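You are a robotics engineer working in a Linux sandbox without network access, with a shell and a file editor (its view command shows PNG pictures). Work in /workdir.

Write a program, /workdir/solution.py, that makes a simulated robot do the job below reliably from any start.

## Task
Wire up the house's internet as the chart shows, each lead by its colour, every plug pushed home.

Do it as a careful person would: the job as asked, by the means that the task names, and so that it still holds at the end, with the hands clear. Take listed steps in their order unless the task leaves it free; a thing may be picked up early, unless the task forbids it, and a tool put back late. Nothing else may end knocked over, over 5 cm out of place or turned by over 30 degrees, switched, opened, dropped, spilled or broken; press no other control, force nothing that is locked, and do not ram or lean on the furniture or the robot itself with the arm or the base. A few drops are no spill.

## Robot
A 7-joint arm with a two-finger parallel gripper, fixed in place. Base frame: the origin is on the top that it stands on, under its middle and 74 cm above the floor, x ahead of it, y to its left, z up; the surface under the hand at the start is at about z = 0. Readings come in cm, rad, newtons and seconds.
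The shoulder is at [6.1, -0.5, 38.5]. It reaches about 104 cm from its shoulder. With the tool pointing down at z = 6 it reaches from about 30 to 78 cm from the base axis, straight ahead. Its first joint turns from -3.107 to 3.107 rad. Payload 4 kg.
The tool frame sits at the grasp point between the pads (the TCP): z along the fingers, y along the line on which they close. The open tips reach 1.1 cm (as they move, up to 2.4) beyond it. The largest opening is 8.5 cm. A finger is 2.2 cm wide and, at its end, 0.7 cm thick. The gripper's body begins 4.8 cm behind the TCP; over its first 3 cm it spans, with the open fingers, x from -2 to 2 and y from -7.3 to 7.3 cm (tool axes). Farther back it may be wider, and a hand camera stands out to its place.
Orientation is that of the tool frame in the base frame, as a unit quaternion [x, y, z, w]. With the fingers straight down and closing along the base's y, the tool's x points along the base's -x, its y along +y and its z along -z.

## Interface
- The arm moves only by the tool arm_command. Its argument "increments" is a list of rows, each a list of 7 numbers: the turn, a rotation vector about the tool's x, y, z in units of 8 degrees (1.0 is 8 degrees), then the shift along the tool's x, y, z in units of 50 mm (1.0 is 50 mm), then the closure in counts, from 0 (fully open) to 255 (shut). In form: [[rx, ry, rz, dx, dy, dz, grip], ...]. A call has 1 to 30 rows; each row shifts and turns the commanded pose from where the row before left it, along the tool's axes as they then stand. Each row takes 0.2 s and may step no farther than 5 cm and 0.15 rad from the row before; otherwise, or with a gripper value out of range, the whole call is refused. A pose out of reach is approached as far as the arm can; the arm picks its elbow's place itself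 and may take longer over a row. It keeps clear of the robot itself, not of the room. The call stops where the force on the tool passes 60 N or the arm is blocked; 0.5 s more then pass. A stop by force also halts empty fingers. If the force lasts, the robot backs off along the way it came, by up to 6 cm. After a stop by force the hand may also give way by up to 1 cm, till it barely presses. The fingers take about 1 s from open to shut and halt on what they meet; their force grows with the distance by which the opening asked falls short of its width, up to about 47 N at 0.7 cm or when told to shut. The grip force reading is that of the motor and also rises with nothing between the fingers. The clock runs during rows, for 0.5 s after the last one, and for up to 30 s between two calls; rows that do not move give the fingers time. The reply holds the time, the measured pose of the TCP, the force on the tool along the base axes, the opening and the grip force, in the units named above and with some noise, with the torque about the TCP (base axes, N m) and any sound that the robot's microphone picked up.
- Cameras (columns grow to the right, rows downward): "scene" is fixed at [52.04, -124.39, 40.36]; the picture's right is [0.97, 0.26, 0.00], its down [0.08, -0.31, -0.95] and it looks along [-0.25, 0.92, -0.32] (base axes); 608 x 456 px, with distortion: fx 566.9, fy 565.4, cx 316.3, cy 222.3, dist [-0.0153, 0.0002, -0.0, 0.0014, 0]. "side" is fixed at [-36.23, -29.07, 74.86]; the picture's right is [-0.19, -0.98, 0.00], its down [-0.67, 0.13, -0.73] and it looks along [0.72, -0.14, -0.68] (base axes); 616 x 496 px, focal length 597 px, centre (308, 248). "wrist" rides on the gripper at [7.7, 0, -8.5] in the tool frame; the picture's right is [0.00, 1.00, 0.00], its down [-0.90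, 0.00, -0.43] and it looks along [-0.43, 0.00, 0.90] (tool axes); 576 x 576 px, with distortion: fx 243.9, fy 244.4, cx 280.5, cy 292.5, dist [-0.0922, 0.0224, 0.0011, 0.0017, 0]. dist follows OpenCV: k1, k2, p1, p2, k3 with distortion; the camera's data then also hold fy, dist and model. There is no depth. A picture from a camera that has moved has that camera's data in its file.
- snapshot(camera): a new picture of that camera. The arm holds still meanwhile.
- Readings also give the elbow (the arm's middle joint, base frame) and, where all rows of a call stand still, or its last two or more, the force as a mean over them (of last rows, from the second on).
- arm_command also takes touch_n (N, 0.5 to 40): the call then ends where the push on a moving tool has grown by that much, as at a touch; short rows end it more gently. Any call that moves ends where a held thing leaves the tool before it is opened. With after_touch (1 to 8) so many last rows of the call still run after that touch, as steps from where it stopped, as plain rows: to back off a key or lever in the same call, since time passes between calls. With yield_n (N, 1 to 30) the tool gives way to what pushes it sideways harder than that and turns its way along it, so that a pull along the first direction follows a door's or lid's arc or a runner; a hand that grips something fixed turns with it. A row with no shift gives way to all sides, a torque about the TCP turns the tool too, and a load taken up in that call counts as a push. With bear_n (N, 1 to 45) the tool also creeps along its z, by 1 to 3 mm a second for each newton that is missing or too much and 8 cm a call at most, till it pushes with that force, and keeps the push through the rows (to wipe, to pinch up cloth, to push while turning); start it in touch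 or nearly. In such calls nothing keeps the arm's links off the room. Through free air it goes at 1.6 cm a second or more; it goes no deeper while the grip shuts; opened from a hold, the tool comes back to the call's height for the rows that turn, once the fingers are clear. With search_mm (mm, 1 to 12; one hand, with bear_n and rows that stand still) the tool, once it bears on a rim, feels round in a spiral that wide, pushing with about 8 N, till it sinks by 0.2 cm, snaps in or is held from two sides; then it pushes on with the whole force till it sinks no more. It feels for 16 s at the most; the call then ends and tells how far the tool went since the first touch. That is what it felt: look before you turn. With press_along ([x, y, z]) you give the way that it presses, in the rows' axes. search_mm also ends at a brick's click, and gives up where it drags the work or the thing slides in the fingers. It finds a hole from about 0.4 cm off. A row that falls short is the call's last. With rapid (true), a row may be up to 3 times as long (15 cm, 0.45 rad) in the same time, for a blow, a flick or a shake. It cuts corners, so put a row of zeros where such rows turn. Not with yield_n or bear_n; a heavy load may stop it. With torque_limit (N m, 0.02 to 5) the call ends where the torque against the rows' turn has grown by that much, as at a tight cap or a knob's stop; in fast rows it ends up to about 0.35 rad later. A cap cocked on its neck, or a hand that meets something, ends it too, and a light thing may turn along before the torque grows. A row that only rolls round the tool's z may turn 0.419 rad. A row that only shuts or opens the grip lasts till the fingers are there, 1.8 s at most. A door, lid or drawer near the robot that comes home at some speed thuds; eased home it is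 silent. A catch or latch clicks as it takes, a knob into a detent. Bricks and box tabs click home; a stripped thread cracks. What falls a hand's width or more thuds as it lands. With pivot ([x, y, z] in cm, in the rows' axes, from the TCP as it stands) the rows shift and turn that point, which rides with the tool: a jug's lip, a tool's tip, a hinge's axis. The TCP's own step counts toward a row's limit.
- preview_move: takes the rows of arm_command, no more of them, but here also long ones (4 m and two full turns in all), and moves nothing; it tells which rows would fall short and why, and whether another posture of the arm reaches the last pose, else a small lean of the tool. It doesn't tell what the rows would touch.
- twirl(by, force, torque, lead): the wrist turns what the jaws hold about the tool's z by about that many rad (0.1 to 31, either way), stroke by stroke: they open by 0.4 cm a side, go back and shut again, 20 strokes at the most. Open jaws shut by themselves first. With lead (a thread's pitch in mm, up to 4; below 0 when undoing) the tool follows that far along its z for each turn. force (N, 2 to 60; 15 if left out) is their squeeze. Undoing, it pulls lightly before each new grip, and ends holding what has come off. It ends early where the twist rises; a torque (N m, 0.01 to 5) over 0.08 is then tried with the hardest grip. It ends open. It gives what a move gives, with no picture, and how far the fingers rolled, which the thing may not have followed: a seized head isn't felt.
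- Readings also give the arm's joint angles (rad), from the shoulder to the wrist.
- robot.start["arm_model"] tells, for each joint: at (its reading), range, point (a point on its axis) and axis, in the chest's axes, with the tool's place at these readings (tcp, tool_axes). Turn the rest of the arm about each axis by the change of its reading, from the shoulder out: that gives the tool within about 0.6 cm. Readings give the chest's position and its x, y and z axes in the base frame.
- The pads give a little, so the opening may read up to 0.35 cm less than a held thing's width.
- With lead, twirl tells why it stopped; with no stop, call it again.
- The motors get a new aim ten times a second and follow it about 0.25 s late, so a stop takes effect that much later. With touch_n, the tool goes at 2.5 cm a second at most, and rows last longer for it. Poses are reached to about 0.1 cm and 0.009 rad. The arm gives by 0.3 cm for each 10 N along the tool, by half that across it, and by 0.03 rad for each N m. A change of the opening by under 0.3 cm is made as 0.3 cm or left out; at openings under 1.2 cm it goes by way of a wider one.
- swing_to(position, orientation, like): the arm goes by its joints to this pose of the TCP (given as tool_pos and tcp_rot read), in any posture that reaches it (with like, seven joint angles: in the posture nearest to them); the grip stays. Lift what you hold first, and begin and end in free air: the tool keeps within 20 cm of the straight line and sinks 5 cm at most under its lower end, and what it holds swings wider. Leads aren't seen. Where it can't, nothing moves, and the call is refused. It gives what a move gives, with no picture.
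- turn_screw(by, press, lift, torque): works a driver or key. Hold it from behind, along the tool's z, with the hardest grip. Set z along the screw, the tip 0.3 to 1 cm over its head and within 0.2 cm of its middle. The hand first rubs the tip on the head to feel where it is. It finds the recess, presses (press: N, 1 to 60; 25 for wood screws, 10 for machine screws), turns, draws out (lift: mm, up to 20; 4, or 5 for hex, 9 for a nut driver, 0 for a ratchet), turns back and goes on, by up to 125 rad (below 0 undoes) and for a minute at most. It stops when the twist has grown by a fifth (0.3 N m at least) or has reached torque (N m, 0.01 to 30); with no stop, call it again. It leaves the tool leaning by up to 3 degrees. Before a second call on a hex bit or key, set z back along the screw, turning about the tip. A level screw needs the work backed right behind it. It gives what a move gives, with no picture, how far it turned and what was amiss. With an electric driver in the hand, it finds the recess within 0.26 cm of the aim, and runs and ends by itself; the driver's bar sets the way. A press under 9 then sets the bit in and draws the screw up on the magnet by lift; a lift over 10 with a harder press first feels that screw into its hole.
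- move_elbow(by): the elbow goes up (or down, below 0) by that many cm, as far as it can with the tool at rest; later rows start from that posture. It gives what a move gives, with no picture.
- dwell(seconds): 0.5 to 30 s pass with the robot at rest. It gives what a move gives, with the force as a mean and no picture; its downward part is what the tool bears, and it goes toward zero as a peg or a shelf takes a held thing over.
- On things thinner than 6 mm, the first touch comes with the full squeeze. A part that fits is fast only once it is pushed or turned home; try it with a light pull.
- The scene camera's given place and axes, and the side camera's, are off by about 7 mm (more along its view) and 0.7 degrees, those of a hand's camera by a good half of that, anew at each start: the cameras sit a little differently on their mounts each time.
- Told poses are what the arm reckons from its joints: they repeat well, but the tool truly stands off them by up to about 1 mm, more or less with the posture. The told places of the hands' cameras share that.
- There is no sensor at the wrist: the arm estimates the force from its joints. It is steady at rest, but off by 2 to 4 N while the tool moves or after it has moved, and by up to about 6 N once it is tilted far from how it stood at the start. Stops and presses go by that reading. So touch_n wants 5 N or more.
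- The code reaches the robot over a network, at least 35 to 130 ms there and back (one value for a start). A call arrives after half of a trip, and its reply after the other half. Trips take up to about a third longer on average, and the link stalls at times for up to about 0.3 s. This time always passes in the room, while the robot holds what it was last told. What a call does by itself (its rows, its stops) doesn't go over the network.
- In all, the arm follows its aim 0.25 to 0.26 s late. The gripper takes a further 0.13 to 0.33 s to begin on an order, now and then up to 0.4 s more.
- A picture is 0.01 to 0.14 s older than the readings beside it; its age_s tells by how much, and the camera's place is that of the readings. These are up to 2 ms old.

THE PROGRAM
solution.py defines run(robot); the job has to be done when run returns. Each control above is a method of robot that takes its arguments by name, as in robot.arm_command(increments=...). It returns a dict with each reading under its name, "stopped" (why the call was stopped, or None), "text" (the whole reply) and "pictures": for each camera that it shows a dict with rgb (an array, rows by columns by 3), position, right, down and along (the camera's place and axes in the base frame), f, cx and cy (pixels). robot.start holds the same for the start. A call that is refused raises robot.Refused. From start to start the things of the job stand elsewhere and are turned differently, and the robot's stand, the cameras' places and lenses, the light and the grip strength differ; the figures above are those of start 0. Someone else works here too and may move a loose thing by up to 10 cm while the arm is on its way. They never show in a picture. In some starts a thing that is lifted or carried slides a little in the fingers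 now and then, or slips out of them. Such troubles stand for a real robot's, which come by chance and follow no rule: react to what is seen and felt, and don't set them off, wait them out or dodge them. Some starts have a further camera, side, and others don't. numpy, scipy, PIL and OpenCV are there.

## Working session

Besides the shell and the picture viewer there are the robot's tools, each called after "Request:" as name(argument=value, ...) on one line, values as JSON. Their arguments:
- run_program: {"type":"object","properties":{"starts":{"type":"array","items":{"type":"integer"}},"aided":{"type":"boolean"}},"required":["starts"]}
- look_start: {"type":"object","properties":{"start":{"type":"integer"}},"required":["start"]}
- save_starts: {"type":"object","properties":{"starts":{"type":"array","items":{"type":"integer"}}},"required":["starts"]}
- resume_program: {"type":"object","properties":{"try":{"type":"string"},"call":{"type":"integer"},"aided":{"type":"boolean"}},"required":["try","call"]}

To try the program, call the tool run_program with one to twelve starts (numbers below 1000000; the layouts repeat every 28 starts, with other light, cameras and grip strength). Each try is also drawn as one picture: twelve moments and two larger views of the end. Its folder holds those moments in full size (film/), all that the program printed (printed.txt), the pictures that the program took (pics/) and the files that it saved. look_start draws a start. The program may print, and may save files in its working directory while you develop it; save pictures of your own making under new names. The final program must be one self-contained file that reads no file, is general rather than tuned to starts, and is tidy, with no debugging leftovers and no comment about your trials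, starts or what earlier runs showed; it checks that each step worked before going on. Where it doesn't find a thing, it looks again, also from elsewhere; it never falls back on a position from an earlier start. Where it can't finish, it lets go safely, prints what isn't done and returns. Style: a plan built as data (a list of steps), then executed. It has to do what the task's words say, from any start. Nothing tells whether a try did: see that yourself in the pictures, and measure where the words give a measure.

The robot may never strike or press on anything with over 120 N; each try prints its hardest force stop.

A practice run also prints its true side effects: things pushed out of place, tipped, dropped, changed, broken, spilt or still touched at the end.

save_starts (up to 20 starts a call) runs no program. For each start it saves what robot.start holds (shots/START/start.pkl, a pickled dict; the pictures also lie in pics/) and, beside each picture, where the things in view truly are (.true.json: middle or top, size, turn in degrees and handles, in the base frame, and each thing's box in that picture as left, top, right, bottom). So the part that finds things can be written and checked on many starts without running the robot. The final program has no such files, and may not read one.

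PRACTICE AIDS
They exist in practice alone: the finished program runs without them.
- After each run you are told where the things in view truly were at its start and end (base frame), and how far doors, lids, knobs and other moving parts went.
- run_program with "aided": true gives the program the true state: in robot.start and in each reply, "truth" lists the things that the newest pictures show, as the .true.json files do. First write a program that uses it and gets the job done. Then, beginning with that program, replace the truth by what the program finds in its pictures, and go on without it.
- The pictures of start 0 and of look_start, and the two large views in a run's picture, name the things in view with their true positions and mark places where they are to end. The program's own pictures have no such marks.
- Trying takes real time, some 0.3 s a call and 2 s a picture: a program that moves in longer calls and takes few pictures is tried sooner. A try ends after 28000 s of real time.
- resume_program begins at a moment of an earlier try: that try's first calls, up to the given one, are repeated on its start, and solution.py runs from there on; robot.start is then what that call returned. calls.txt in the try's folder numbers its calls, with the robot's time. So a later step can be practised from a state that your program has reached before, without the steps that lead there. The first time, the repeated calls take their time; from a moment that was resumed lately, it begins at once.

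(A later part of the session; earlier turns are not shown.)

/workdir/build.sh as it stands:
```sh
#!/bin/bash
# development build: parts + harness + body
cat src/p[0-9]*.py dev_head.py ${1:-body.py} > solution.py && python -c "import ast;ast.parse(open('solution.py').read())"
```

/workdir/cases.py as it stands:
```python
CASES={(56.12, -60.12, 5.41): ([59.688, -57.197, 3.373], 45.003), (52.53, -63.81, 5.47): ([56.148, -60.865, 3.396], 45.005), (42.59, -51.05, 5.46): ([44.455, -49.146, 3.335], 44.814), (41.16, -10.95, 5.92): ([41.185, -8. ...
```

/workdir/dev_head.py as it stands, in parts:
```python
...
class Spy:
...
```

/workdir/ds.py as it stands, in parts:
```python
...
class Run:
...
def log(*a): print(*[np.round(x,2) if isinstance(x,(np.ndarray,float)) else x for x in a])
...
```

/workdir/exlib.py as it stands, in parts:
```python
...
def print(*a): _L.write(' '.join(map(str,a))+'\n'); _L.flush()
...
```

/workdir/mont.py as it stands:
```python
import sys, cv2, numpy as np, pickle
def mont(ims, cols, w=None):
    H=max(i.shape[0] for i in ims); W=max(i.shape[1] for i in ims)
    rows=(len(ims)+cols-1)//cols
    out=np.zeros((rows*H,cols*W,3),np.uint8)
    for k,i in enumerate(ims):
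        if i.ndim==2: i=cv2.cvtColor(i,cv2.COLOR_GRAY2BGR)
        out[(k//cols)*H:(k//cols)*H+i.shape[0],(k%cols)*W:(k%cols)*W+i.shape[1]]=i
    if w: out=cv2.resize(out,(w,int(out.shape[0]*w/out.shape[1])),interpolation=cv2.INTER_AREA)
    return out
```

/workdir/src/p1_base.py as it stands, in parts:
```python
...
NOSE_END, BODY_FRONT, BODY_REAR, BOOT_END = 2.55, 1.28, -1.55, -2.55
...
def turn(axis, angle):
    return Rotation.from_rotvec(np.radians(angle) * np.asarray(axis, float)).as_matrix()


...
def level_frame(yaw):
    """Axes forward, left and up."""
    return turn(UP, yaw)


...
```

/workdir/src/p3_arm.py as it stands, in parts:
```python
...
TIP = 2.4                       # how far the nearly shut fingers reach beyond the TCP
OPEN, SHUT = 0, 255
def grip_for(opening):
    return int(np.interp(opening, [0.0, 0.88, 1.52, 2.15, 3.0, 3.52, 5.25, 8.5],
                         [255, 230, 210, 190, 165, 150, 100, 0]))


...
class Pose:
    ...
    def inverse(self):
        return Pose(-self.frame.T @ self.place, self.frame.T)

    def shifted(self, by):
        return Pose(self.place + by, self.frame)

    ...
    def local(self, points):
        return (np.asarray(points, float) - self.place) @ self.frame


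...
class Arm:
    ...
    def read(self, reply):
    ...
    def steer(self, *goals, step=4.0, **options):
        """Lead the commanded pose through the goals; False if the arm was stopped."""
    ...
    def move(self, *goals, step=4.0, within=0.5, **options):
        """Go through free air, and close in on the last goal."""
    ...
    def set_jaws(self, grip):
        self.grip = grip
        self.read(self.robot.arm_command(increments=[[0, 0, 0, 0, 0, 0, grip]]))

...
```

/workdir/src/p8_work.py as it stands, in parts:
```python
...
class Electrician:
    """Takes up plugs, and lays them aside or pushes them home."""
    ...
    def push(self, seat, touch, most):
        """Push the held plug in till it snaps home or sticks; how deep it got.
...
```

```bash
cd /workdir && cat > t_tilt.py <<'E'
from ds import *
import re
ims=[]
for d in sorted(sum([glob.glob('runs/%s_*'%a) for a in sys.argv[1:]],[])):
    if 'start21' in d: continue
    r=Run(d); t=open(d+'/log.txt').read(); out=[]
    parts=re.split(r'^(\w+) t \d+ snap (\d+).*$',t,flags=re.M)[1:]
    A=[(parts[i],int(parts[i+1]),parts[i+2]) for i in range(0,len(parts),3)]
    for k,(c,s,txt) in enumerate(A):
        m=re.search(r'grip (\d+) (\w+) in',txt)
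        if not m: continue
        e=A[k+1][1] if k+1<len(A) else len(r.snaps)
        for i in range(s,e):
            sn=r.snaps[i]; hand=Pose(np.array(sn['tool'][0],float),Rotation.from_quat(sn['tool'][1]).as_matrix())
            T=[x for x in sn['truth'] or [] if x['name']==c+' plug' and x['centre'][2]>5.5]
            if T and sn['width']<1.8:
                x=T[0]; n=len(re.findall(r'  push ',txt)); bad='does not go' in txt
                out.append('%s%d%s'%('B' if m.group(2)=='boot' else '',x['tilt']-90,'!!' if bad else '(%d)'%n if n else ''))
                if bad or n>1: print(d[9:],c,m.group(1),re.search(r'plug (.*?) q',txt).group(1),'->',r.site.pose.local(np.array(x['centre'])).round(2),x['yaw']-r.site.yaw+90,x['tilt'],x['size'],x['foot_top_z'],'w',sn['width'])
                break
    print(d[9:],' '.join(out))
E
python t_tilt.py 022 016
```

```text
start0 0 0 B0 -1 3 B0 0 2 -1 0
start1 blue 2 [9.5, -6.7, 0.9] [27.0, 8.0, -5.0] -> [-2.79 -2.98  6.71] 0.14799931921646703 96 [1.6, 1.4, 5.1] [5.7, 7.7] w 1.58
start1 0 1 B0 0 6(5) 1 3 0 0 B0
start3 grey 23 [9.9, -10.9, 0.6] [-21.0, 0.0, 1.0] -> [33.63 -3.07  7.  ] 1.1759885041610687 91 [1.6, 1.4, 5.1] [6.3, 7.8] w 0.91
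start3 red 23 [31.4, -15.7, 0.6] [-10.0, 0.0, -2.0] -> [ 3.93 -3.02  7.  ] 2.1759885041610687 90 [1.6, 1.4, 5.1] [6.2, 7.7] w 0.91
start3 green 11 [-1.1, -18.8, 1.1] [83.0, 2.0, 4.0] -> [ 0.46 -3.1   7.  ] 1.1759885041610687 92 [1.6, 1.4, 5.1] [6.2, 7.9] w 1.6
start3 0 1 B1(2) 0 B1 B0(3) 0 B0 2(6) B0(1)
start9 0 0 0 0 B2(1) 0 0 0 0 0
start10 grey 11 [-2.4, -8.9, 0.8] [71.0, 1.0, -10.0] -> [ 7.21 -3.12  7.11] 0.18194561173649504 86 [1.6, 1.4, 5.1] [6.1, 7.9] w 1.6
start10 red 0 [26.3, -17.5, 0.7] [-74.0, 1.0, 5.0] -> [17.18 -3.16  6.91] 0.18194561173649504 107 [1.6, 1.4, 5.1] [5.4, 8.3] w 1.63
start10 2 0 B0 -4(5) B3 B1 17!! 0 B0 3 0
start14 0 0 B0 3 B0(1) 1 0 0 0 0
start16 grey 20 [11.0, -10.1, 0.7] [-4.0, 0.0, -1.0] -> [33.74 -3.17  7.15] -0.009752494535675282 92 [1.6, 1.4, 5.1] [6.3, 8.0] w 0.85
start16 0 0 B2!! B0 0 2 0 0 B0 2 0
start17 -2 0 B0 0 2 B-2 0 0 -2 0
start18 1 1 B0 -1 0 0 0 B0 0 0
start19 yellow 3 [3.0, -13.5, 2.0] [-85.0, -2.0, 12.0] -> [-19.56  -3.2    7.01] 1.967275801250139 91 [1.6, 1.4, 5.1] [6.2, 7.9] w 1.68
start19 0 0 B0 0 7 -2 0 B1 0 1!! 0
start22 0 0 B0 0 3 -2 0 -2 0 0
start24 red 0 [25.1, -18.7, 0.8] [-79.0, 2.0, 4.0] -> [17.34 -3.02  6.93] -0.08369803009134102 100 [1.6, 1.4, 5.1] [5.7, 8.0] w 1.64
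start24 1 0 B0 0 B1 0 10(2) 3 3 4(1)
start4 blue 1 [11.9, -3.2, 1.0] [-11.0, 15.0, 1.0] -> [-2.78 -3.15  7.07] 1.0410279811142402 97 [1.6, 1.4, 5.1] [6.0, 8.2] w 1.63
start4 0 1 B0 0 7!! 0 2 0 0 2 1
start5 grey 20 [9.0, -6.2, 0.7] [-5.0, 0.0, 2.0] -> [33.9  -3.22  7.18] 0.01596047427388214 91 [1.6, 1.4, 5.1] [6.3, 7.8] w 0.89
start5 0 0 B1!! B1 0 1 B0 0 0 5(1) 0
start8 0 4 B2 0 6(1) B0 2 0 2 0
```

```bash
cd /workdir && cat > body_map.tmpl <<'E'

def run(robot):
    robot = Spy(robot); job = Electrician(robot); arm = job.arm; arm.grip = SHUT
    key = min(CASES, key=lambda k: np.linalg.norm(arm.pose.place - k))
    seat = Pose(np.array(CASES[key][0]), level_frame(CASES[key][1]))
    inward = seat.frame[:, 0]
    mouth = seat.shifted((BODY_FRONT - NOSE_END) * inward)
    held = arm.pose.shifted(0.6 * inward).inverse() @ mouth
    pivot = held.local([0, 0, TIP - 0.4]) * [1, 0, 0]
    print('pivot', pivot)
    for rise, roll, left in LIST:
        spin = turn([0, -1, 0], np.degrees(rise / (NOSE_END - pivot[0]))) @ turn([1, 0, 0], roll)
        touch = mouth @ (held @ Pose(pivot - spin @ pivot + [0, left, 0], spin)).inverse()
        try: arm.move(touch.shifted(-0.6 * inward), step=1.5, within=0.04)
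        except Trouble: print(rise, roll, 'unreachable'); continue
        d = job.push(seat, touch, 36)
        print(rise, roll, left, round(d, 2), arm.heard_snap, arm.width, end=' | ')
        if d > 0.5: break
        arm.steer(touch.shifted(-0.6 * inward), step=0.4)
    arm.set_jaws(grip_for(2.3))
E
(cat cases.py; echo "LIST=[(0,0,0),(0,10,0),(0,-10,0),(0.28,0,0),(-0.28,0,0),(0,20,0),(0,-20,0),(0.56,0,0),(-0.56,0,0),(0.84,0,0),(-0.84,0,0)]"; cat body_map.tmpl) > body_push.py; ./build.sh body_push.py
```

```text
(no output)
```

Request:
resume_program(try="022_start5", call=272)

```text
start 5: the program ran to its end; ended at 438 s after 86 calls; force stops 0; side effects: none; picture: runs/025_start5/film.png
truly, at the start (base frame, cm): yellow lead middle [26.0, -45.6, 0.5]; yellow plug middle [31.4, -34.2, 0.7], turned -44.0 degrees; yellow plug middle [37.2, -39.8, 0.7], turned -44.0 degrees; blue lead middle [36.7, -57.4, 0.4]; blue plug middle [45.4, -48.2, 0.7], turned -62.0 degrees; blue plug middle [49.1, -55.3, 0.7], turned -62.0 degrees; green lead middle [3.7, -32.1, 0.4]; green plug middle [13.8, -24.7, 0.7], turned -72.0 degrees; green plug middle [16.3, -32.3, 0.7], turned -72.0 degrees; red lead middle [45.5, -69.2, 0.4]; red plug middle [53.6, -59.6, 0.7], turned -59.0 degrees; red plug middle [57.8, -66.4, 0.7], turned -59.0 degrees; grey lead middle [27.1, -48.1, 0.4]; grey plug middle [33.5, -37.3, 0.7], turned -49.0 degrees; grey plug middle [38.7, -43.3, 0.7], turned -49.0 degrees; wiring chart middle [62.8, -26.8, 13.3], turned -39.0 degrees
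truly, at the end (base frame, cm): yellow lead middle [19.6, -38.7, 1.3]; yellow plug middle [15.1, -27.5, 0.8], turned -16.0 degrees; yellow plug middle [30.9, -28.5, 3.4], turned -45.0 degrees; blue lead middle [40.7, -57.9, 1.0]; blue plug middle [38.7, -46.0, 0.7], turned -17.0 degrees; blue plug middle [50.4, -48.0, 3.4], turned -44.0 degrees; green lead middle [3.7, -32.1, 0.4]; green plug middle [13.8, -24.7, 0.7], turned -72.0 degrees; green plug middle [16.3, -32.3, 0.7], turned -73.0 degrees; red lead middle [42.6, -73.9, 0.4]; red plug middle [49.5, -65.4, 0.7], turned -63.0 degrees; red plug middle [54.3, -67.6, 0.7], turned -49.0 degrees; grey lead middle [42.4, -58.0, 0.5]; grey plug middle [36.6, -41.7, 0.7], turned 8.0 degrees; grey plug middle [59.3, -58.8, 0.7], turned -77.0 degrees; wiring chart middle [62.8, -26.8, 13.3], turned -39.0 degrees
pivot [-2.69452846 -0.          0.        ]
0 0 0 0.2 False 0.89 | 0 10 0 0.07 False 0.89 | 0 -10 unreachable
0.28 0 0 0.13 False 0.89 | -0.28 0 0 -0.11 False 0.89 | 0 20 0 -0.12 False 0.89 | 0 -20 unreachable
0.56 0 0 0.11 False 0.85 | -0.56 0 0 -0.02 False 0.85 | 0.84 0 0 0.07 False 0.85 | -0.84 0 0 0.11 False 0.85 |
```

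Request:
resume_program(try="022_start19", call=579)

```text
start 19: the program ran to its end; ended at 849 s after 83 calls; force stops 0; side effects: none; picture: runs/026_start19/film.png
truly, at the start (base frame, cm): yellow lead middle [7.6, -39.5, 0.5]; yellow plug middle [17.4, -32.6, 0.7], turned -77.0 degrees; yellow plug middle [20.7, -39.4, 0.7], turned -73.0 degrees; blue lead middle [32.9, -64.5, 0.4]; blue plug middle [36.5, -52.4, 0.7], turned -35.0 degrees; blue plug middle [43.0, -57.0, 0.7], turned -35.0 degrees; green lead middle [4.2, -32.0, 0.5]; green plug middle [10.3, -20.8, 0.7], turned -44.0 degrees; green plug middle [13.6, -25.3, 0.7], turned -33.0 degrees; red lead middle [38.6, -74.3, 0.4]; red plug middle [37.2, -61.8, 0.7], turned -11.0 degrees; red plug middle [45.0, -63.4, 0.7], turned -12.0 degrees; grey lead middle [26.9, -53.4, 0.4]; grey plug middle [27.7, -40.8, 0.7], turned -22.0 degrees; grey plug middle [35.1, -43.9, 0.7], turned -22.0 degrees
truly, at the end (base frame, cm): yellow lead middle [13.9, -36.1, 1.0]; yellow plug middle [17.9, -24.9, 0.7], turned -49.0 degrees; yellow plug middle [27.4, -32.0, 3.4], turned -45.0 degrees; blue lead middle [31.2, -50.7, 1.6]; blue plug middle [30.4, -35.0, 3.4], turned -45.0 degrees; blue plug middle [46.9, -51.5, 3.4], turned -46.0 degrees; green lead middle [35.1, -53.8, 2.4]; green plug middle [32.7, -37.3, 3.4], turned -45.0 degrees; green plug middle [51.5, -56.1, 3.4], turned -46.0 degrees; red lead middle [31.5, -52.6, 1.8]; red plug middle [35.0, -39.7, 3.4], turned -44.0 degrees; red plug middle [44.5, -49.1, 3.4], turned -46.0 degrees; grey lead middle [39.7, -58.4, 1.8]; grey plug middle [37.4, -42.0, 3.4], turned -44.0 degrees; grey plug middle [56.2, -60.8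, 3.4], turned -46.0 degrees; wiring chart middle [45.8, -17.1, 13.3], turned -39.0 degrees
pivot [-0.53860209 -0.          0.        ]
0 0 0 0.22 False 1.68 | 0 10 0 0.3 False 1.68 | 0 -10 0 0.15 False 1.64 | 0.28 0 0 0.04 False 1.64 | -0.28 0 0 0.32 False 1.64 | 0 20 0 0.14 False 1.64 | 0 -20 0 0.18 False 1.6 | 0.56 0 0 0.13 False 1.6 | -0.56 0 0 0.09 False 1.6 | 0.84 0 0 0.21 False 1.6 | -0.84 0 0 0.11 False 1.6 |
```

Request:
resume_program(try="022_start10", call=501)

```text
start 10: the program ran to its end; ended at 695 s after 63 calls; force stops 0; side effects: none; picture: runs/027_start10/film.png
truly, at the start (base frame, cm): yellow lead middle [18.6, -47.5, 0.5]; yellow plug middle [20.6, -34.7, 0.7], turned -27.0 degrees; yellow plug middle [26.7, -38.8, 0.8], turned -21.0 degrees; blue lead middle [30.2, -65.3, 0.4]; blue plug middle [37.5, -55.0, 0.7], turned -54.0 degrees; blue plug middle [42.2, -61.5, 0.7], turned -54.0 degrees; green lead middle [11.3, -35.5, 0.4]; green plug middle [13.1, -23.1, 0.7], turned -27.0 degrees; green plug middle [20.2, -26.7, 0.7], turned -27.0 degrees; red lead middle [47.4, -75.1, 0.4]; red plug middle [51.4, -63.2, 0.7], turned -37.0 degrees; red plug middle [57.8, -68.0, 0.7], turned -37.0 degrees; grey lead middle [24.2, -55.2, 0.5]; grey plug middle [29.8, -44.8, 0.7], turned -51.0 degrees; grey plug middle [35.3, -48.6, 0.7], turned -41.0 degrees; wiring chart middle [47.7, -23.6, 13.3], turned -47.0 degrees
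truly, at the end (base frame, cm): yellow lead middle [29.8, -40.2, 1.4]; yellow plug middle [20.8, -31.2, 0.7], turned 34.0 degrees; yellow plug middle [27.4, -32.1, 3.4], turned -43.0 degrees; blue lead middle [31.2, -50.6, 1.7]; blue plug middle [30.4, -35.0, 3.4], turned -45.0 degrees; blue plug middle [46.9, -51.5, 3.4], turned -45.0 degrees; green lead middle [11.2, -35.5, 0.4]; green plug middle [13.1, -23.1, 0.7], turned -27.0 degrees; green plug middle [20.2, -26.7, 0.7], turned -28.0 degrees; red lead middle [31.5, -52.6, 1.8]; red plug middle [35.0, -39.7, 3.4], turned -44.0 degrees; red plug middle [44.5, -49.2, 3.3], turned -45.0 degrees; grey lead middle [39.6, -58.2, 1.8]; grey plug middle [37.4, -42.0, 3.4], turned -43.0 degrees; grey plug middle [56.1, -60.8, 3.4], turned -47.0 degrees; wiring chart middle [47.7, -23.6, 13.3], turned -47.0 degrees
pivot [-0.43563177 -0.          0.        ]
0 0 0 -0.12 False 1.6 | 0 10 0 -0.14 False 1.6 | 0 -10 0 -0.11 False 1.6 | 0.28 0 0 0.17 False 1.6 | -0.28 0 0 -0.07 False 1.6 | 0 20 0 -0.14 False 1.6 | 0 -20 unreachable
0.56 0 0 1.13 True 1.6 |
```

```bash
cd /workdir && ls && wc -l src/*.py && cat build.sh && cat dev_head.py && cat body.py
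```

```text
ba0.py
body.py
body_map.tmpl
body_push.py
body_push.tmpl
body_t.py
build.sh
camlib.py
cases.py
dev_head.py
ds.py
exlib.py
last.sh
lay.py
lg.sh
mkpush.py
mont.py
names.py
pics
runs
shots
shots.py
show.py
solution.py
src
src_v1
src_v2
start0
sub.py
sumy.py
t_c.py
t_d.py
t_e.py
t_f.py
t_g.py
t_geo.py
t_h.py
t_j.py
t_k.py
t_l.py
t_m.py
t_n.py
t_o.py
t_p.py
t_push.py
t_q.py
t_r.py
t_row.py
t_s21.py
t_snap.py
t_sv.py
t_tilt.py
t_tr.py
tex0.py
tmp
tops.py
  159 src/p1_base.py
  211 src/p2_row.py
  198 src/p3_arm.py
  129 src/p4_site.py
  312 src/p5_leads.py
  106 src/p6_grips.py
  187 src/p7_job.py
  473 src/p8_work.py
   36 src/p9_plan.py
 1811 total
#!/bin/bash
# development build: parts + harness + body
cat src/p[0-9]*.py dev_head.py ${1:-body.py} > solution.py && python -c "import ast;ast.parse(open('solution.py').read())"
# ---- development harness
import pickle as _pk, time as _tm
_LOG = open('log.txt', 'w'); _REC = {'snaps': [], 'notes': [], 'calls': [], 'trace': []}
def _fmt(a): return ' '.join(str(np.round(x, 2).tolist()) if isinstance(x, (np.ndarray, float, np.floating)) else str(x) for x in a)
def log(*a):
    _LOG.write(_fmt(a) + '\n'); _LOG.flush()
def trace(*a): _REC['trace'].append((len(_REC['snaps']), _fmt(a)))
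def note(kind, **kw):
    _REC['notes'].append(dict(kind=kind, snap=len(_REC['snaps']), **kw))
_KEYS = ('t','tool_pos','tcp_rot','force','mean force','wrist_torque','width','finger_force','joint angles','elbow','chest position','chest axes',"joints allow a turn about the tool's z of",'stops so far')
class Spy:
    def __init__(s, r, drop_side=False):
        s._r = r; s.start = dict(r.start); s.Refused = r.Refused; s.truth = r.start.get('truth'); s.n = 0; s.last = r.start; s.seen = set()
        if drop_side: s.start['pictures'] = {k: v for k, v in r.start['pictures'].items() if k != 'side'}
    def __getattr__(s, name):
        f = getattr(s._r, name)
        def g(**kw):
            s.n += 1
            rep = f(**kw)
            if name == 'snapshot':
                s.truth = rep.get('truth')
                _REC['snaps'].append(dict(call=s.n, truth=s.truth, cam=kw['camera'], tool=(s.last['tool_pos'], s.last['tcp_rot']), width=s.last['width'], pic={k: v for k, v in rep['pictures'][kw['camera']].items() if k != 'rgb'}))
            elif name != 'preview_move':
                s.last = rep
                _REC['calls'].append((s.n, name, rep['t'], rep['tool_pos'], rep['tcp_rot'], rep['force'], rep['width'], rep['joint angles'], rep['elbow'], rep['stopped']))
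                ex = []
                for l in rep['text'].split('\n'):
                    if l.split(':')[0] in _KEYS or (('hardest' in l or 'leant' in l) and l in s.seen): continue
                    s.seen.add(l); ex.append(l.replace('the force on the tool changed by as much as was asked', 'touch').split('; the commanded')[0][:130])
                if ex: log('    [%d %s]' % (s.n, name[:4]), ' | '.join(ex))
            elif 'would fall short' in rep: _REC['trace'].append((len(_REC['snaps']), 'preview ' + str(rep['would fall short'])[:300]))
            return rep
        return g
def dump(): _pk.dump(_REC, open('rec.pkl', 'wb'))
def fr_state(site, arm): return dict(fronts={k: (f.foot, f.yaw) for k, f in site.fronts.items()}, mount=arm.mount)

def vs_truth(job, colour, plug):
    ts = [t for t in (job.robot.truth or []) if t['name'] == colour + ' plug']
    if not ts: return ''
    t = min(ts, key=lambda t: np.linalg.norm(t['centre'] - plug.place))
    d = plug.local(t['centre']) - [0.06, 0, 0]; dy = (t['yaw'] + 90 - yaw_of(plug.frame[:, 0]) + 90) % 180 - 90
    if np.abs(d).max() < 0.15 and abs(dy) < 3.5: return 'ok'
    return 'TRUE d=%s yaw%+.0f tilt%d' % (np.round(d, 2).tolist(), dy, t['tilt'])
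def dev_held(job, colour):
    job.arm.look(); v = vs_truth(job, colour, job.arm.pose @ job.held)
    if v not in ('ok', ''): log('  held', v)
```

```bash
cd /workdir && cat src/p8_work.py
```

```text
# ------------------------------------------------------------------ doing the work

CARRY_Z = 7.0                   # of a carried plug: above the plugs and cables in place
SNAG_FORCE = 10.0
PUSH_FORCES = (38.0, 44.0, 50.0, 50.0)      # the most for the first push and for each further one
HARD_PUSH = 25.0
ROCKING = [(0, 0, 1), (0, 0, -1), (0, 1, 0), (0, -1, 0)]        # axes, in the plug's own
# How far a plug may seem to stand out: if it was heard to snap home, and if not.
SNAPPED_GAP, FLUSH_GAP = 0.22, 0.08
ATTEMPTS = 8
# Where to try for a socket's mouth: to the left and up from where it was measured.
PROBES = [(0, 0), (0.16, 0), (-0.16, 0), (0, 0.28), (0, -0.28), (0.16, 0.28), (-0.16, 0.28),
          (0.32, 0), (-0.32, 0), (0, 0.55), (0.16, -0.28), (-0.16, -0.28)]
NO_SLIDE = np.zeros(3)


class Electrician:
    """Takes up plugs, and lays them aside or pushes them home."""

    def __init__(self, robot):
        self.robot = robot
        self.arm = Arm(robot)
        self.site = self.lookout = None
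        self.seated = {}        # socket: colour
        self.snapped = set()    # sockets
        self.inspected = False
        self.held = None        # the plug's pose in the tool frame
        self.tried = []         # grips used on the plug in work
        self.pulls = []         # directions in which it was drawn by its cable

    # -- taking a plug

    def inserting_grips(self, socket):
        """The grips with which the hand can push a plug into this socket."""
        seat = self.site.seat(socket)
        return [grip for grip in GRIPS if grip.inserts and all(
            self.site.admits(plug @ grip.hand, grip.width + 0.6)
            for plug in (seat, seat.shifted(3.5 * UP - 2.0 * seat.frame[:, 0])))]

    def slides(self, plug, clutter):
        """Low moves that get a plug out from under other cables, with their costs."""
        cover = clutter.over(plug)
        options = [(3.0 * cover, NO_SLIDE)]
        if cover > 0.08:
            for slide in [reach * heading(yaw) for reach in (2.0, 3.5, 5.0, 7.0) for yaw in range(0, 360, 30)]:
                there = plug.shifted(slide)
                if self.site.inward(there.points(NOSE_SHAPE)).max() < -0.5:
                    options.append((0.1 + 0.04 * np.linalg.norm(slide) + 3.0 * clutter.over(there)
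                                    + 0.5 * clutter.against(there @ GRIPS[0].hand, GRIPS[0]), slide + 0.2 * UP))
        log("  cover", cover) if cover > 0.05 else None  # DEV
        return sorted(options, key=lambda option: option[0])[:20]

    def choose_grip(self, end, opening, clutter, wanted):
        """The best grip on a lead as it lies, if possible one of those wanted, and a low move to make first."""
        plug, grips = end.plug, []
        for grip in (GRIPS if end.shows else []) + cable_grips(plug, clutter.cable):
            hand = plug @ grip.hand
            if self.site.admits(hand, grip.opening) and (grip.part != "body" or grip.opening > opening):
                cost = (grip.cost + 4.0 * clutter.against(hand, grip) + 1.6 * (grip not in wanted)
                        + 1.5 * (self.site.inward(hand.place) > -0.5)
                        + sum(0.5 * (earlier is grip) + 0.25 * (earlier.part == grip.part) for earlier in self.tried))
                grips.append((cost, grip))
        slides, options = self.slides(plug, clutter), []
        for cost, grip in sorted(grips, key=lambda option: option[0])[:25]:
            hand = plug @ grip.hand
            for extra, slide in [(0.0, NO_SLIDE)] if grip.part == "cable" else slides:
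                if slide.any():
                    if not self.site.admits(hand.shifted(slide), grip.opening):
                        continue
                    extra += 0.8 * max(clutter.against(hand.shifted(share * slide), grip) for share in (0.35, 0.7, 1))
                options.append((cost + extra, grip, slide))
        refused = []
        for cost, grip, slide in sorted(options, key=lambda option: option[0]):
            if grip not in refused and len(refused) < 12:
                hand = plug @ grip.hand
                way = self.lookout.route(drawn_in(hand.shifted(-5.5 * hand.frame[:, 2]))) + [hand]
                if grip in wanted:
                    way += self.carry_route(hand, self.site.seat(end.socket) @ grip.hand)
                if self.arm.can_follow(*way):
                    log("  grip", GRIPS.index(grip) if grip in GRIPS else np.round(grip.hand.place[:2], 1), grip.part, "in" if grip in wanted else "SHIFT", "cost", cost, "way", clutter.against(hand, grip), "slide %s" % np.round(slide @ self.site.pose.frame, 1)[:2] if slide.any() else "", "refused %d" % len(refused) if refused else "")  # DEV
                    return grip, slide
                refused.append(grip)
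        raise Trouble("the plug lies out of the hand's reach")

    def take(self, colour, plug, grip):
        """Close the fingers on a lead, after a last look that it still lies there."""
        arm, hand = self.arm, plug @ grip.hand
        above = drawn_in(hand.shifted(-5.5 * hand.frame[:, 2]))
        arm.grip = grip_for(grip.opening)
        arm.move(*self.lookout.route(above))
        arm.move(above, within=0.08)
        if grip.part != "cable":
            found, share = fit_plug([self.lookout.sight()], colour, plug, (1.0, 1.0, 0.01, 1, 1, 10))
            if share < 0.45 or np.any(np.abs(plug.local(found.place)) > (0.9, 0.5, 1.0)):
                log("  moved?", share, plug.local(found.place))  # DEV
                raise Trouble("the plug has been moved")
        arm.aim = arm.pose
        if not arm.steer(hand, step=0.5, touch_n=10) and np.linalg.norm(arm.pose.place - hand.place) > 0.35:
            raise Trouble("the fingers met something on their way down")
        arm.set_jaws(SHUT)
        log("  took", arm.width) if abs(arm.width - grip.width) > 0.08 else None  # DEV
        if arm.width < 0.2:
            raise Trouble("the fingers closed on nothing")
        if arm.width > max(grip.width, PLUG_WIDTH * (grip.part == "nose")) + (0.15 if grip.inserts else 0.3):
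            raise Trouble("the fingers closed on more than the plug")
        if grip.part == "body":
            self.held = Pose((arm.pose.inverse() @ plug).place * [1, 0, 1], grip.hand.frame.T)
        elif grip.part != "cable":
            self.held = arm.pose.inverse() @ plug

    def carry_route(self, start, goal):
        """Up, back from the devices, across, and forward to above a goal."""
        lift = max(start.place[2], goal.place[2] + CARRY_Z - SOCKET_Z)
        inward = self.site.pose.frame[:, 1]

        def backed(hand):
            return hand.at_height(lift).shifted(-max(0.0, self.site.inward(hand.place) + 7.0) * inward)

        over = goal.at_height(lift).shifted(-2.0 * inward)
        return [drawn_in(pose) for pose in (backed(start), *between(backed(start), backed(over), 8.0), over)]

    def carry(self, *goals, within=0.5):
        """Move what is held, with a little more force against a snag for each earlier attempt."""
        width = self.arm.width
        self.arm.move(*goals, step=1.5, within=within, touch_n=SNAG_FORCE + 2 * min(len(self.tried), 5))
        if self.arm.width < width - 0.3:
            raise Trouble("the plug slipped out of the fingers")

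    def let_go(self):
        """Open the fingers as far as there is room, draw them off, and make sure that nothing stays between."""
        arm = self.arm
        arm.steer(arm.pose, step=1.0)
        wide = grip_for(min(arm.width + 2.2, 4.0))
        arm.set_jaws(wide if self.site.inward(arm.pose.place) < -7.0 else grip_for(max(arm.width + 0.7, 1.6)))
        self.held = None
        away = arm.pose.shifted(-2.5 * arm.pose.frame[:, 2])
        arm.move(drawn_in(away), drawn_in(away.at_height(max(away.place[2], 7.5))), step=1.5, within=1.0)
        if arm.grip != wide:
            arm.set_jaws(wide)
        arm.move(drawn_in(arm.pose.at_height(max(arm.pose.place[2], 11.0))), step=1.5, within=1.0)

    def lower(self, hand=None):
        """Let what is held down till it rests, at this pose or straight below, and let go."""
        arm = self.arm
        hand = hand or arm.pose.shifted((0.4 - arm.pose.points(hand_outline(2.4))[:, 2].min()) * UP)
        arm.aim = arm.pose
        arm.steer(drawn_in(hand), step=0.5, touch_n=7)
        self.let_go()

    # -- moving a plug to a better place

    def spot_costs(self, end, cable, spots, ways):
        """For poses of a plug on the table, how bad each is for taking it up again and for the cables to come."""
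        places = np.array([spot.place for spot in spots])
        along, inward = self.site.along(places), self.site.inward(places)
        turned = np.abs([wrap(yaw_of(spot.frame[:, 0]) - self.site.yaw) for spot in spots])
        slack = 24.0 if len(self.lookout.empty_sockets(end.colour)) == 2 else 30.0
        excesses = [(0.15, inward + 11), (0.1, -21 - inward), (0.5, -24 - inward), (0.02, turned - 25),
                    (0.2, np.linalg.norm(places - end.mate, axis=1) - slack),
                    (0.3, 5 - end.side * (along - self.site.along(end.mate)))]
        excesses += [(0.5, [self.site.intrusion(way, spot) + 2.0 for spot in spots]) for way in ways]
        return (12 * self.lookout.crowding(end, cable, spots)
                + 0.01 * np.linalg.norm(places - self.site.seat(end.socket).place, axis=1)
                + sum(weight * np.clip(excess, 0, None) for weight, excess in excesses))

    def is_handy(self, spot, grips):
        """Whether a plug that lies so can be taken with one of these grips."""
        return any(within_reach(spot @ grip.hand, 2.0) and self.site.admits(spot @ grip.hand, grip.opening, 0.5)
                   for grip in grips)

    def put_down(self, end, cable, ways=(), roll=0.0):
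        """Lay the held plug on a free place near by, turned to face the devices; roll turns it about its length."""
        site, arm = self.site, self.arm
        plug, grip = arm.pose @ self.held, self.held.inverse()
        facing = wrap(yaw_of(plug.frame[:, 0]) - site.yaw)
        yaws = [-25, 0, 25, *(np.sign(facing) * yaw for yaw in (50, 75, 100, 125) if yaw < abs(facing))]
        spots = [Pose(site.pose.points([site.along(plug.place) + step, inward, PLUG_HEIGHT / 2]),
                      level_frame(site.yaw + yaw))
                 for step, inward, yaw in lattice(np.arange(-24, 24.1, 1.5), np.arange(-25.5, -7, 1.5), yaws)]
        costs = self.spot_costs(end, cable, spots, ways) + [
            0.05 * np.linalg.norm(spot.place - plug.place) + angle_between(spot.frame, plug.frame) / 200
            for spot in spots]

        def options():
            grips = self.inserting_grips(end.socket)
            for i in np.argsort(costs):
                hand = spots[i] @ Pose(np.zeros(3), turn([1, 0, 0], roll)) @ grip
                hand = hand.shifted(max(0.1, 0.1 - hand.points(hand_outline(arm.width + 1.5))[:, 2].min()) * UP)
                if (within_reach(hand, 1.0) and site.admits(hand, 2.4, 0.5)
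                        and abs(site.turn_of(hand) - site.turn_of(arm.pose)) < 160):
                    yield costs[i] + 1.5 * (not self.is_handy(spots[i], grips)), hand

        for cost, hand in sorted(islice(options(), 200), key=lambda option: option[0])[:40:4]:
            way = self.carry_route(arm.pose, hand.shifted(2.0 * site.pose.frame[:, 1] + 1.5 * UP))
            if arm.can_follow(*way, hand):
                log("  spot", site.pose.local((hand @ self.held).place)[:2].round(1), round(wrap(yaw_of((hand @ self.held).frame[:, 0]) - site.yaw)), "c", cost)  # DEV
                self.carry(*way)
                self.lower(hand)
                return
        raise Trouble("there is no free place for the plug")

    def tug(self, end, cable, ways):
        """Draw a plug to a better place by its cable, which the fingers hold."""
        hand, plug = self.arm.pose, end.plug
        rope = (hand.place - plug.place) * [1, 1, 0]
        goals, spots = [], []
        for pull in [reach * heading(yaw_of(rope) + bend) for reach in (5, 8, 11, 14) for bend in range(-75, 76, 15)]:
            trail = rope
            for _ in range(20):
                trail = np.linalg.norm(rope) * unit(trail + pull / 20)
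            goal = Pose(hand.place + pull, turn(UP, wrap(yaw_of(trail) - yaw_of(rope))) @ hand.frame)
            if self.site.admits(goal, 2.0, 2.0):
                goals.append(goal)
                spots.append(Pose(goal.place - trail, level_frame(yaw_of(-trail))).at_height(PLUG_HEIGHT / 2))
        if not goals:
            raise Trouble("there is no room to draw the plug out")
        grips = self.inserting_grips(end.socket)
        costs = self.spot_costs(end, cable, spots, ways) + [
            0.03 * np.linalg.norm(goal.place - hand.place) + 0.3 * max(0, 5 - np.linalg.norm(spot.place - plug.place))
            + 1.5 * (not self.is_handy(spot, grips)) + 0.2 * max(0, -28 - self.site.inward(goal.place))
            + sum(max(0, pull @ unit(goal.place - hand.place)) ** 8 for pull in self.pulls)
            + (1 - unit(rope) @ unit(goal.place - hand.place)) * (0.5 + len(self.pulls))
            for goal, spot in zip(goals, spots)]
        goal = goals[np.argmin(costs)]
        self.pulls.append(unit(goal.place - hand.place))
        log("  tug", ((goal.place - hand.place) @ self.site.pose.frame)[:2].round(), "to", self.site.pose.local(spots[np.argmin(costs)].place)[:2].round(), "c", costs.min())  # DEV
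        self.carry(*(drawn_in(pose.at_height(max(hand.place[2], TIP + 2.0))) for pose in (hand, goal)))
        self.lower()

    def recover(self, end):
        """After trouble: put down what is held, and lift the hand clear."""
        arm = self.arm
        arm.steer(arm.pose, step=1.0)
        if arm.grip != SHUT or arm.width < 0.2:
            self.let_go()
            return
        if self.held is not None:
            plug = arm.pose @ self.held
            back = np.clip(self.site.inward(plug.place) + 4.0, 0, 3.0)
            arm.steer(drawn_in(arm.pose.shifted(-back * self.site.pose.frame[:, 1])), step=0.5, touch_n=30)
            if back > 0 and plug.place[2] > 2.0:
                with suppress(Trouble):
                    self.put_down(end, np.zeros((0, 3)))
                    return
        self.lower()

    # -- pushing a plug home

    def push(self, seat, touch, most):
        """Push the held plug in till it snaps home or sticks; how deep it got.

        touch is the hand's pose with the plug's nose at the socket's mouth.  The arm bends under
        load, which would wedge the plug, so each step turns the hand straight again and gives
        way to the sides.  A plug that goes hard is rocked.
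        """
        arm, idle, rocking = self.arm, self.arm.force, cycle(ROCKING)
        nose = touch.local(seat.points([BODY_FRONT, 0, 0]))
        arm.heard_snap = False
        while True:
            load = (arm.force - idle) @ seat.frame
            step = np.r_[0.5, 0.03 * (load - np.clip(load, -1.5, 1.5))[1:]]
            spin = touch.frame @ arm.pose.frame.T
            if -load[0] > HARD_PUSH:
                step[0], spin = 0.25, turn(seat.frame @ next(rocking), 2.0) @ spin
            frame = spin @ arm.aim.frame
            arm.steer(Pose(arm.aim.points(nose) - frame @ nose + seat.frame @ step, frame), step=0.2)
            depth, force = seat.local(arm.pose.points(nose))[0] - BODY_FRONT, (idle - arm.force) @ seat.frame[:, 0]
            trace("push", depth, (arm.force - idle) @ seat.frame, arm.width)  # DEV
            if (arm.heard_snap or arm.stopped or depth > 2.0
                    or force > np.interp(depth, (0.1, 0.45, 0.55), (10.0, 19.0, most))):
                log("  push", round(depth, 2), round(force), "snap" * arm.heard_snap) if not arm.heard_snap or most > 40 or force > 28 else None  # DEV
                return depth

    def insert(self, end):
        """Bring the held plug to its socket, feel for the mouth, and push it in."""
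        arm, seat = self.arm, self.site.seat(end.socket)
        inward, home = seat.frame[:, 0], seat @ self.held.inverse()
        self.carry(*self.carry_route(arm.pose, home), within=0.1)
        dev_held(self, end.colour)  # DEV
        for left, up in PROBES:
            touch = home.shifted(seat.frame @ [BODY_FRONT - NOSE_END, left, up])
            self.carry(touch.shifted(-0.6 * inward), within=0.04)
            if self.push(seat, touch, PUSH_FORCES[0]) > 0.5 or arm.heard_snap:
                log("  probe", left, up) if left or up else None  # DEV
                self.release_in(end.socket, end.colour)
                if end.socket not in self.snapped:
                    self.secure(end.socket)
                return
            arm.steer(touch.shifted(-0.6 * inward), step=0.4)
        raise Trouble("the plug does not go in")

    def release_in(self, socket, colour):
        self.seated[socket] = colour
        if self.arm.heard_snap:
            self.snapped.add(socket)
        self.let_go()

    def is_home(self, socket, gap):
        return gap is not None and gap <= (SNAPPED_GAP if socket in self.snapped else FLUSH_GAP)

    def secure(self, socket):
        """Take a new hold of a plug that is not known to be home, and push it again."""
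        arm, seat = self.arm, self.site.seat(socket)
        inward = seat.frame[:, 0]
        grip = min((grip for grip in self.inserting_grips(socket) if grip.opening < 2.5), key=lambda grip: grip.cost)
        self.snapped.discard(socket)
        for most in PUSH_FORCES[1:]:
            colour = self.seated[socket]
            gap = seat_gap(self.lookout.close_sights(seat.place, CLOSE_DIRECTIONS[::2]), colour, seat)
            log("  secure", gap, vs_truth(arm, colour, seat))  # DEV
            if gap is None:
                del self.seated[socket]
                raise Trouble("the plug has not stayed in its socket")
            if most > PUSH_FORCES[1] and self.is_home(socket, gap):
                return
            self.lookout.unwind(1.5)
            self.take(colour, seat.shifted(-gap * inward), grip)
            arm.aim, self.held = arm.pose, None
            self.push(seat, arm.pose.shifted((gap + BODY_FRONT - NOSE_END) * inward), most)
            self.release_in(socket, colour)
            if socket in self.snapped:
                return

    # -- one attempt on a loose end

    def work_on(self, end, ways):
        """Lay a plug outside these ways; with none, put it in its socket, or else where that can be done."""
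        opening, clutter = self.lookout.examine(end)
        self.lookout.unwind(1.5)
        wanted = [] if ways else self.inserting_grips(end.socket)
        grip, slide = self.choose_grip(end, opening, clutter, wanted)
        self.tried.append(grip)
        self.take(end.colour, end.plug, grip)
        if self.arm.width < CABLE_WIDTH + 0.1 or self.held is None:
            self.held = None
            self.tug(end, clutter.cable, ways)
            return
        if slide.any():
            self.carry(self.arm.pose.shifted(slide))
        if grip.part == "body" and abs(self.arm.width - PLUG_HEIGHT) < 0.08:
            self.put_down(end, clutter.cable, ways, roll=50 * (-1) ** len(self.tried))
        elif grip in wanted and abs(self.arm.width - grip.width) < 0.1:
            self.insert(end)
        else:
            self.put_down(end, clutter.cable, ways)

    def attempt(self, colour, pick, ways=()):
        """Work on the loose end that pick chooses from a lead's, and get over any trouble."""
        end = None
        log(colour, "t", round(self.robot.last["t"]), "snap", len(_REC["snaps"]), "call", self.robot.n, "ASIDE" * bool(ways))  # DEV
        try:
            end = pick(self.lookout.loose_ends(colour))
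            log("  for", end.socket[1])  # DEV
            self.inspected = False
            self.work_on(end, ways)
        except (Trouble, self.robot.Refused) as trouble:
            print(f"{colour} lead: {trouble}")
            log("  TROUBLE", str(trouble)[:90], self.site.pose.local(self.arm.pose.place).round(1))  # DEV
            with suppress(Trouble):
                self.recover(end)
        self.lookout.overviews.clear()
        dump()  # DEV

    def start_afresh(self):
        self.tried, self.pulls, self.lookout.phantoms = [], [], []

    # -- the steps of the plan

    def survey(self):
        """Measure the sockets, and see where each lead lies."""
        self.site = survey(self.robot, self.arm)
        note("site", **fr_state(self.site, self.arm))  # DEV
        lookout = self.lookout = Lookout(self.arm, self.site)
        self.seated = lookout.seated
        for along in (28, 15, 2, -11, -24):
            lookout.overview(along)
        for colour in CHART:
            places = [plug.place for plug in lookout.plugs_in_view(colour, 0.5)[:2]]
            if places:
                lookout.last_seen[colour] = self.site.along(np.mean(places, axis=0))

    def make_way(self, colour, *sockets):
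        """Lay aside the loose plugs that this lead would cover or fence in when it is in these sockets."""
        site, lookout = self.site, self.lookout
        if all(socket in self.seated for socket in sockets):
            return
        way = site.cable_way([socket for socket in CHART[colour] if socket in sockets or socket in self.seated])
        moved = []
        self.start_afresh()
        while True:
            for along in np.linspace(way[:, 0].min() - 6, way[:, 0].max() + 6, 4):
                lookout.overview(along)
            found = [(site.intrusion(way, plug), name, plug) for name in CHART
                     if name != colour and moved.count(name) < 4
                     for plug in lookout.plugs_in_view(name, CLEAR_SCORE)[:len(lookout.empty_sockets(name))]]
            depth, name, plug = max(found, key=lambda find: find[0], default=(0.0, None, None))
            if depth <= 0:
                return
            moved.append(name)
            lookout.last_seen[name] = site.along(plug.place)
            earlier = [other for other in list(CHART)[:list(CHART).index(name)] if lookout.empty_sockets(other)]
            self.attempt(name, lambda ends: min(ends.values(), key=lambda end: np.linalg.norm(end.plug.place - plug.place)),
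                         [way] + [site.cable_way(CHART[other]) for other in earlier])

    def uncross(self, colour, socket):
        """Lay a lead's other plug to its own side of this socket, so that the lead will not cross itself."""
        seat, (other,) = self.site.seat(socket), set(CHART[colour]) - {socket}
        self.start_afresh()
        for _ in range(3):
            if len(self.lookout.empty_sockets(colour)) < 2:
                return
            with suppress(Trouble):
                end = self.lookout.loose_ends(colour)[other]
                if end.side * (self.site.along(end.plug.place) - self.site.along(seat.place)) > 2.5:
                    return
                earlier = list(CHART)[:list(CHART).index(colour)]
                self.attempt(colour, lambda ends: replace(ends[other], mate=seat.place),
                             [self.site.cable_way([socket])] + [self.site.cable_way(CHART[name]) for name in earlier])

    def connect(self, colour, *sockets):
        """Plug a lead into these sockets, in this order if it can be done."""
        attempts = 0
        self.start_afresh()
        while attempts < ATTEMPTS and (empty := [socket for socket in sockets if socket not in self.seated]):
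            socket = empty[attempts // 4 % len(empty)]
            self.attempt(colour, lambda ends: ends[socket])
            attempts += 1
            if socket in self.seated:
                attempts = 0
                self.start_afresh()
                self.lookout.last_seen[colour] += np.clip(
                    self.site.along(self.site.seat(socket).place) - self.lookout.last_seen[colour], -8, 8)

    def inspect(self):
        """Look at every plug that should be in, and press home those that stand out."""
        if self.inspected:
            return
        self.inspected, sights, looked_at = True, [], None
        self.lookout.unwind(1.0)
        for socket in sorted(self.seated, key=lambda socket: self.site.along(self.site.seat(socket).place)):
            colour, seat = self.seated[socket], self.site.seat(socket)
            if not sights or np.linalg.norm(seat.place - looked_at) > 6.0:
                looked_at = seat.place + 3.0 * self.site.pose.frame[:, 0]
                sights = self.lookout.close_sights(looked_at, CLOSE_DIRECTIONS[::2])
            gap = seat_gap(sights, colour, seat)
            note("gap", colour=colour, socket=socket, n=len(sights))  # DEV
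            log("  inspect", colour, socket[1], gap, vs_truth(self.arm, colour, seat))  # DEV
            if not self.is_home(socket, gap):
                self.inspected, sights = False, []
                try:
                    self.secure(socket)
                except Trouble as trouble:
                    print(f"{colour} lead: {trouble}")
                    self.let_go()

    def finish(self):
        """Leave the hand empty and high, and tell what is not done."""
        with suppress(Trouble, self.robot.Refused):
            if self.lookout:
                if self.arm.grip == SHUT:
                    self.lower()
                self.arm.move(*self.lookout.route(self.site.hand(5, -16, 27)), within=3.0)
                self.arm.look()  # DEV
        missing = [f"{colour} lead into {' '.join(socket)}" for colour, sockets in CHART.items()
                   for socket in sockets if socket not in self.seated]
        if missing:
            print("Not done:", "; ".join(missing))
        elif not self.inspected:
            print("All ten plugs are in, but not all of them could be seen to be home.")
        else:
            print("All ten plugs are home.")
```

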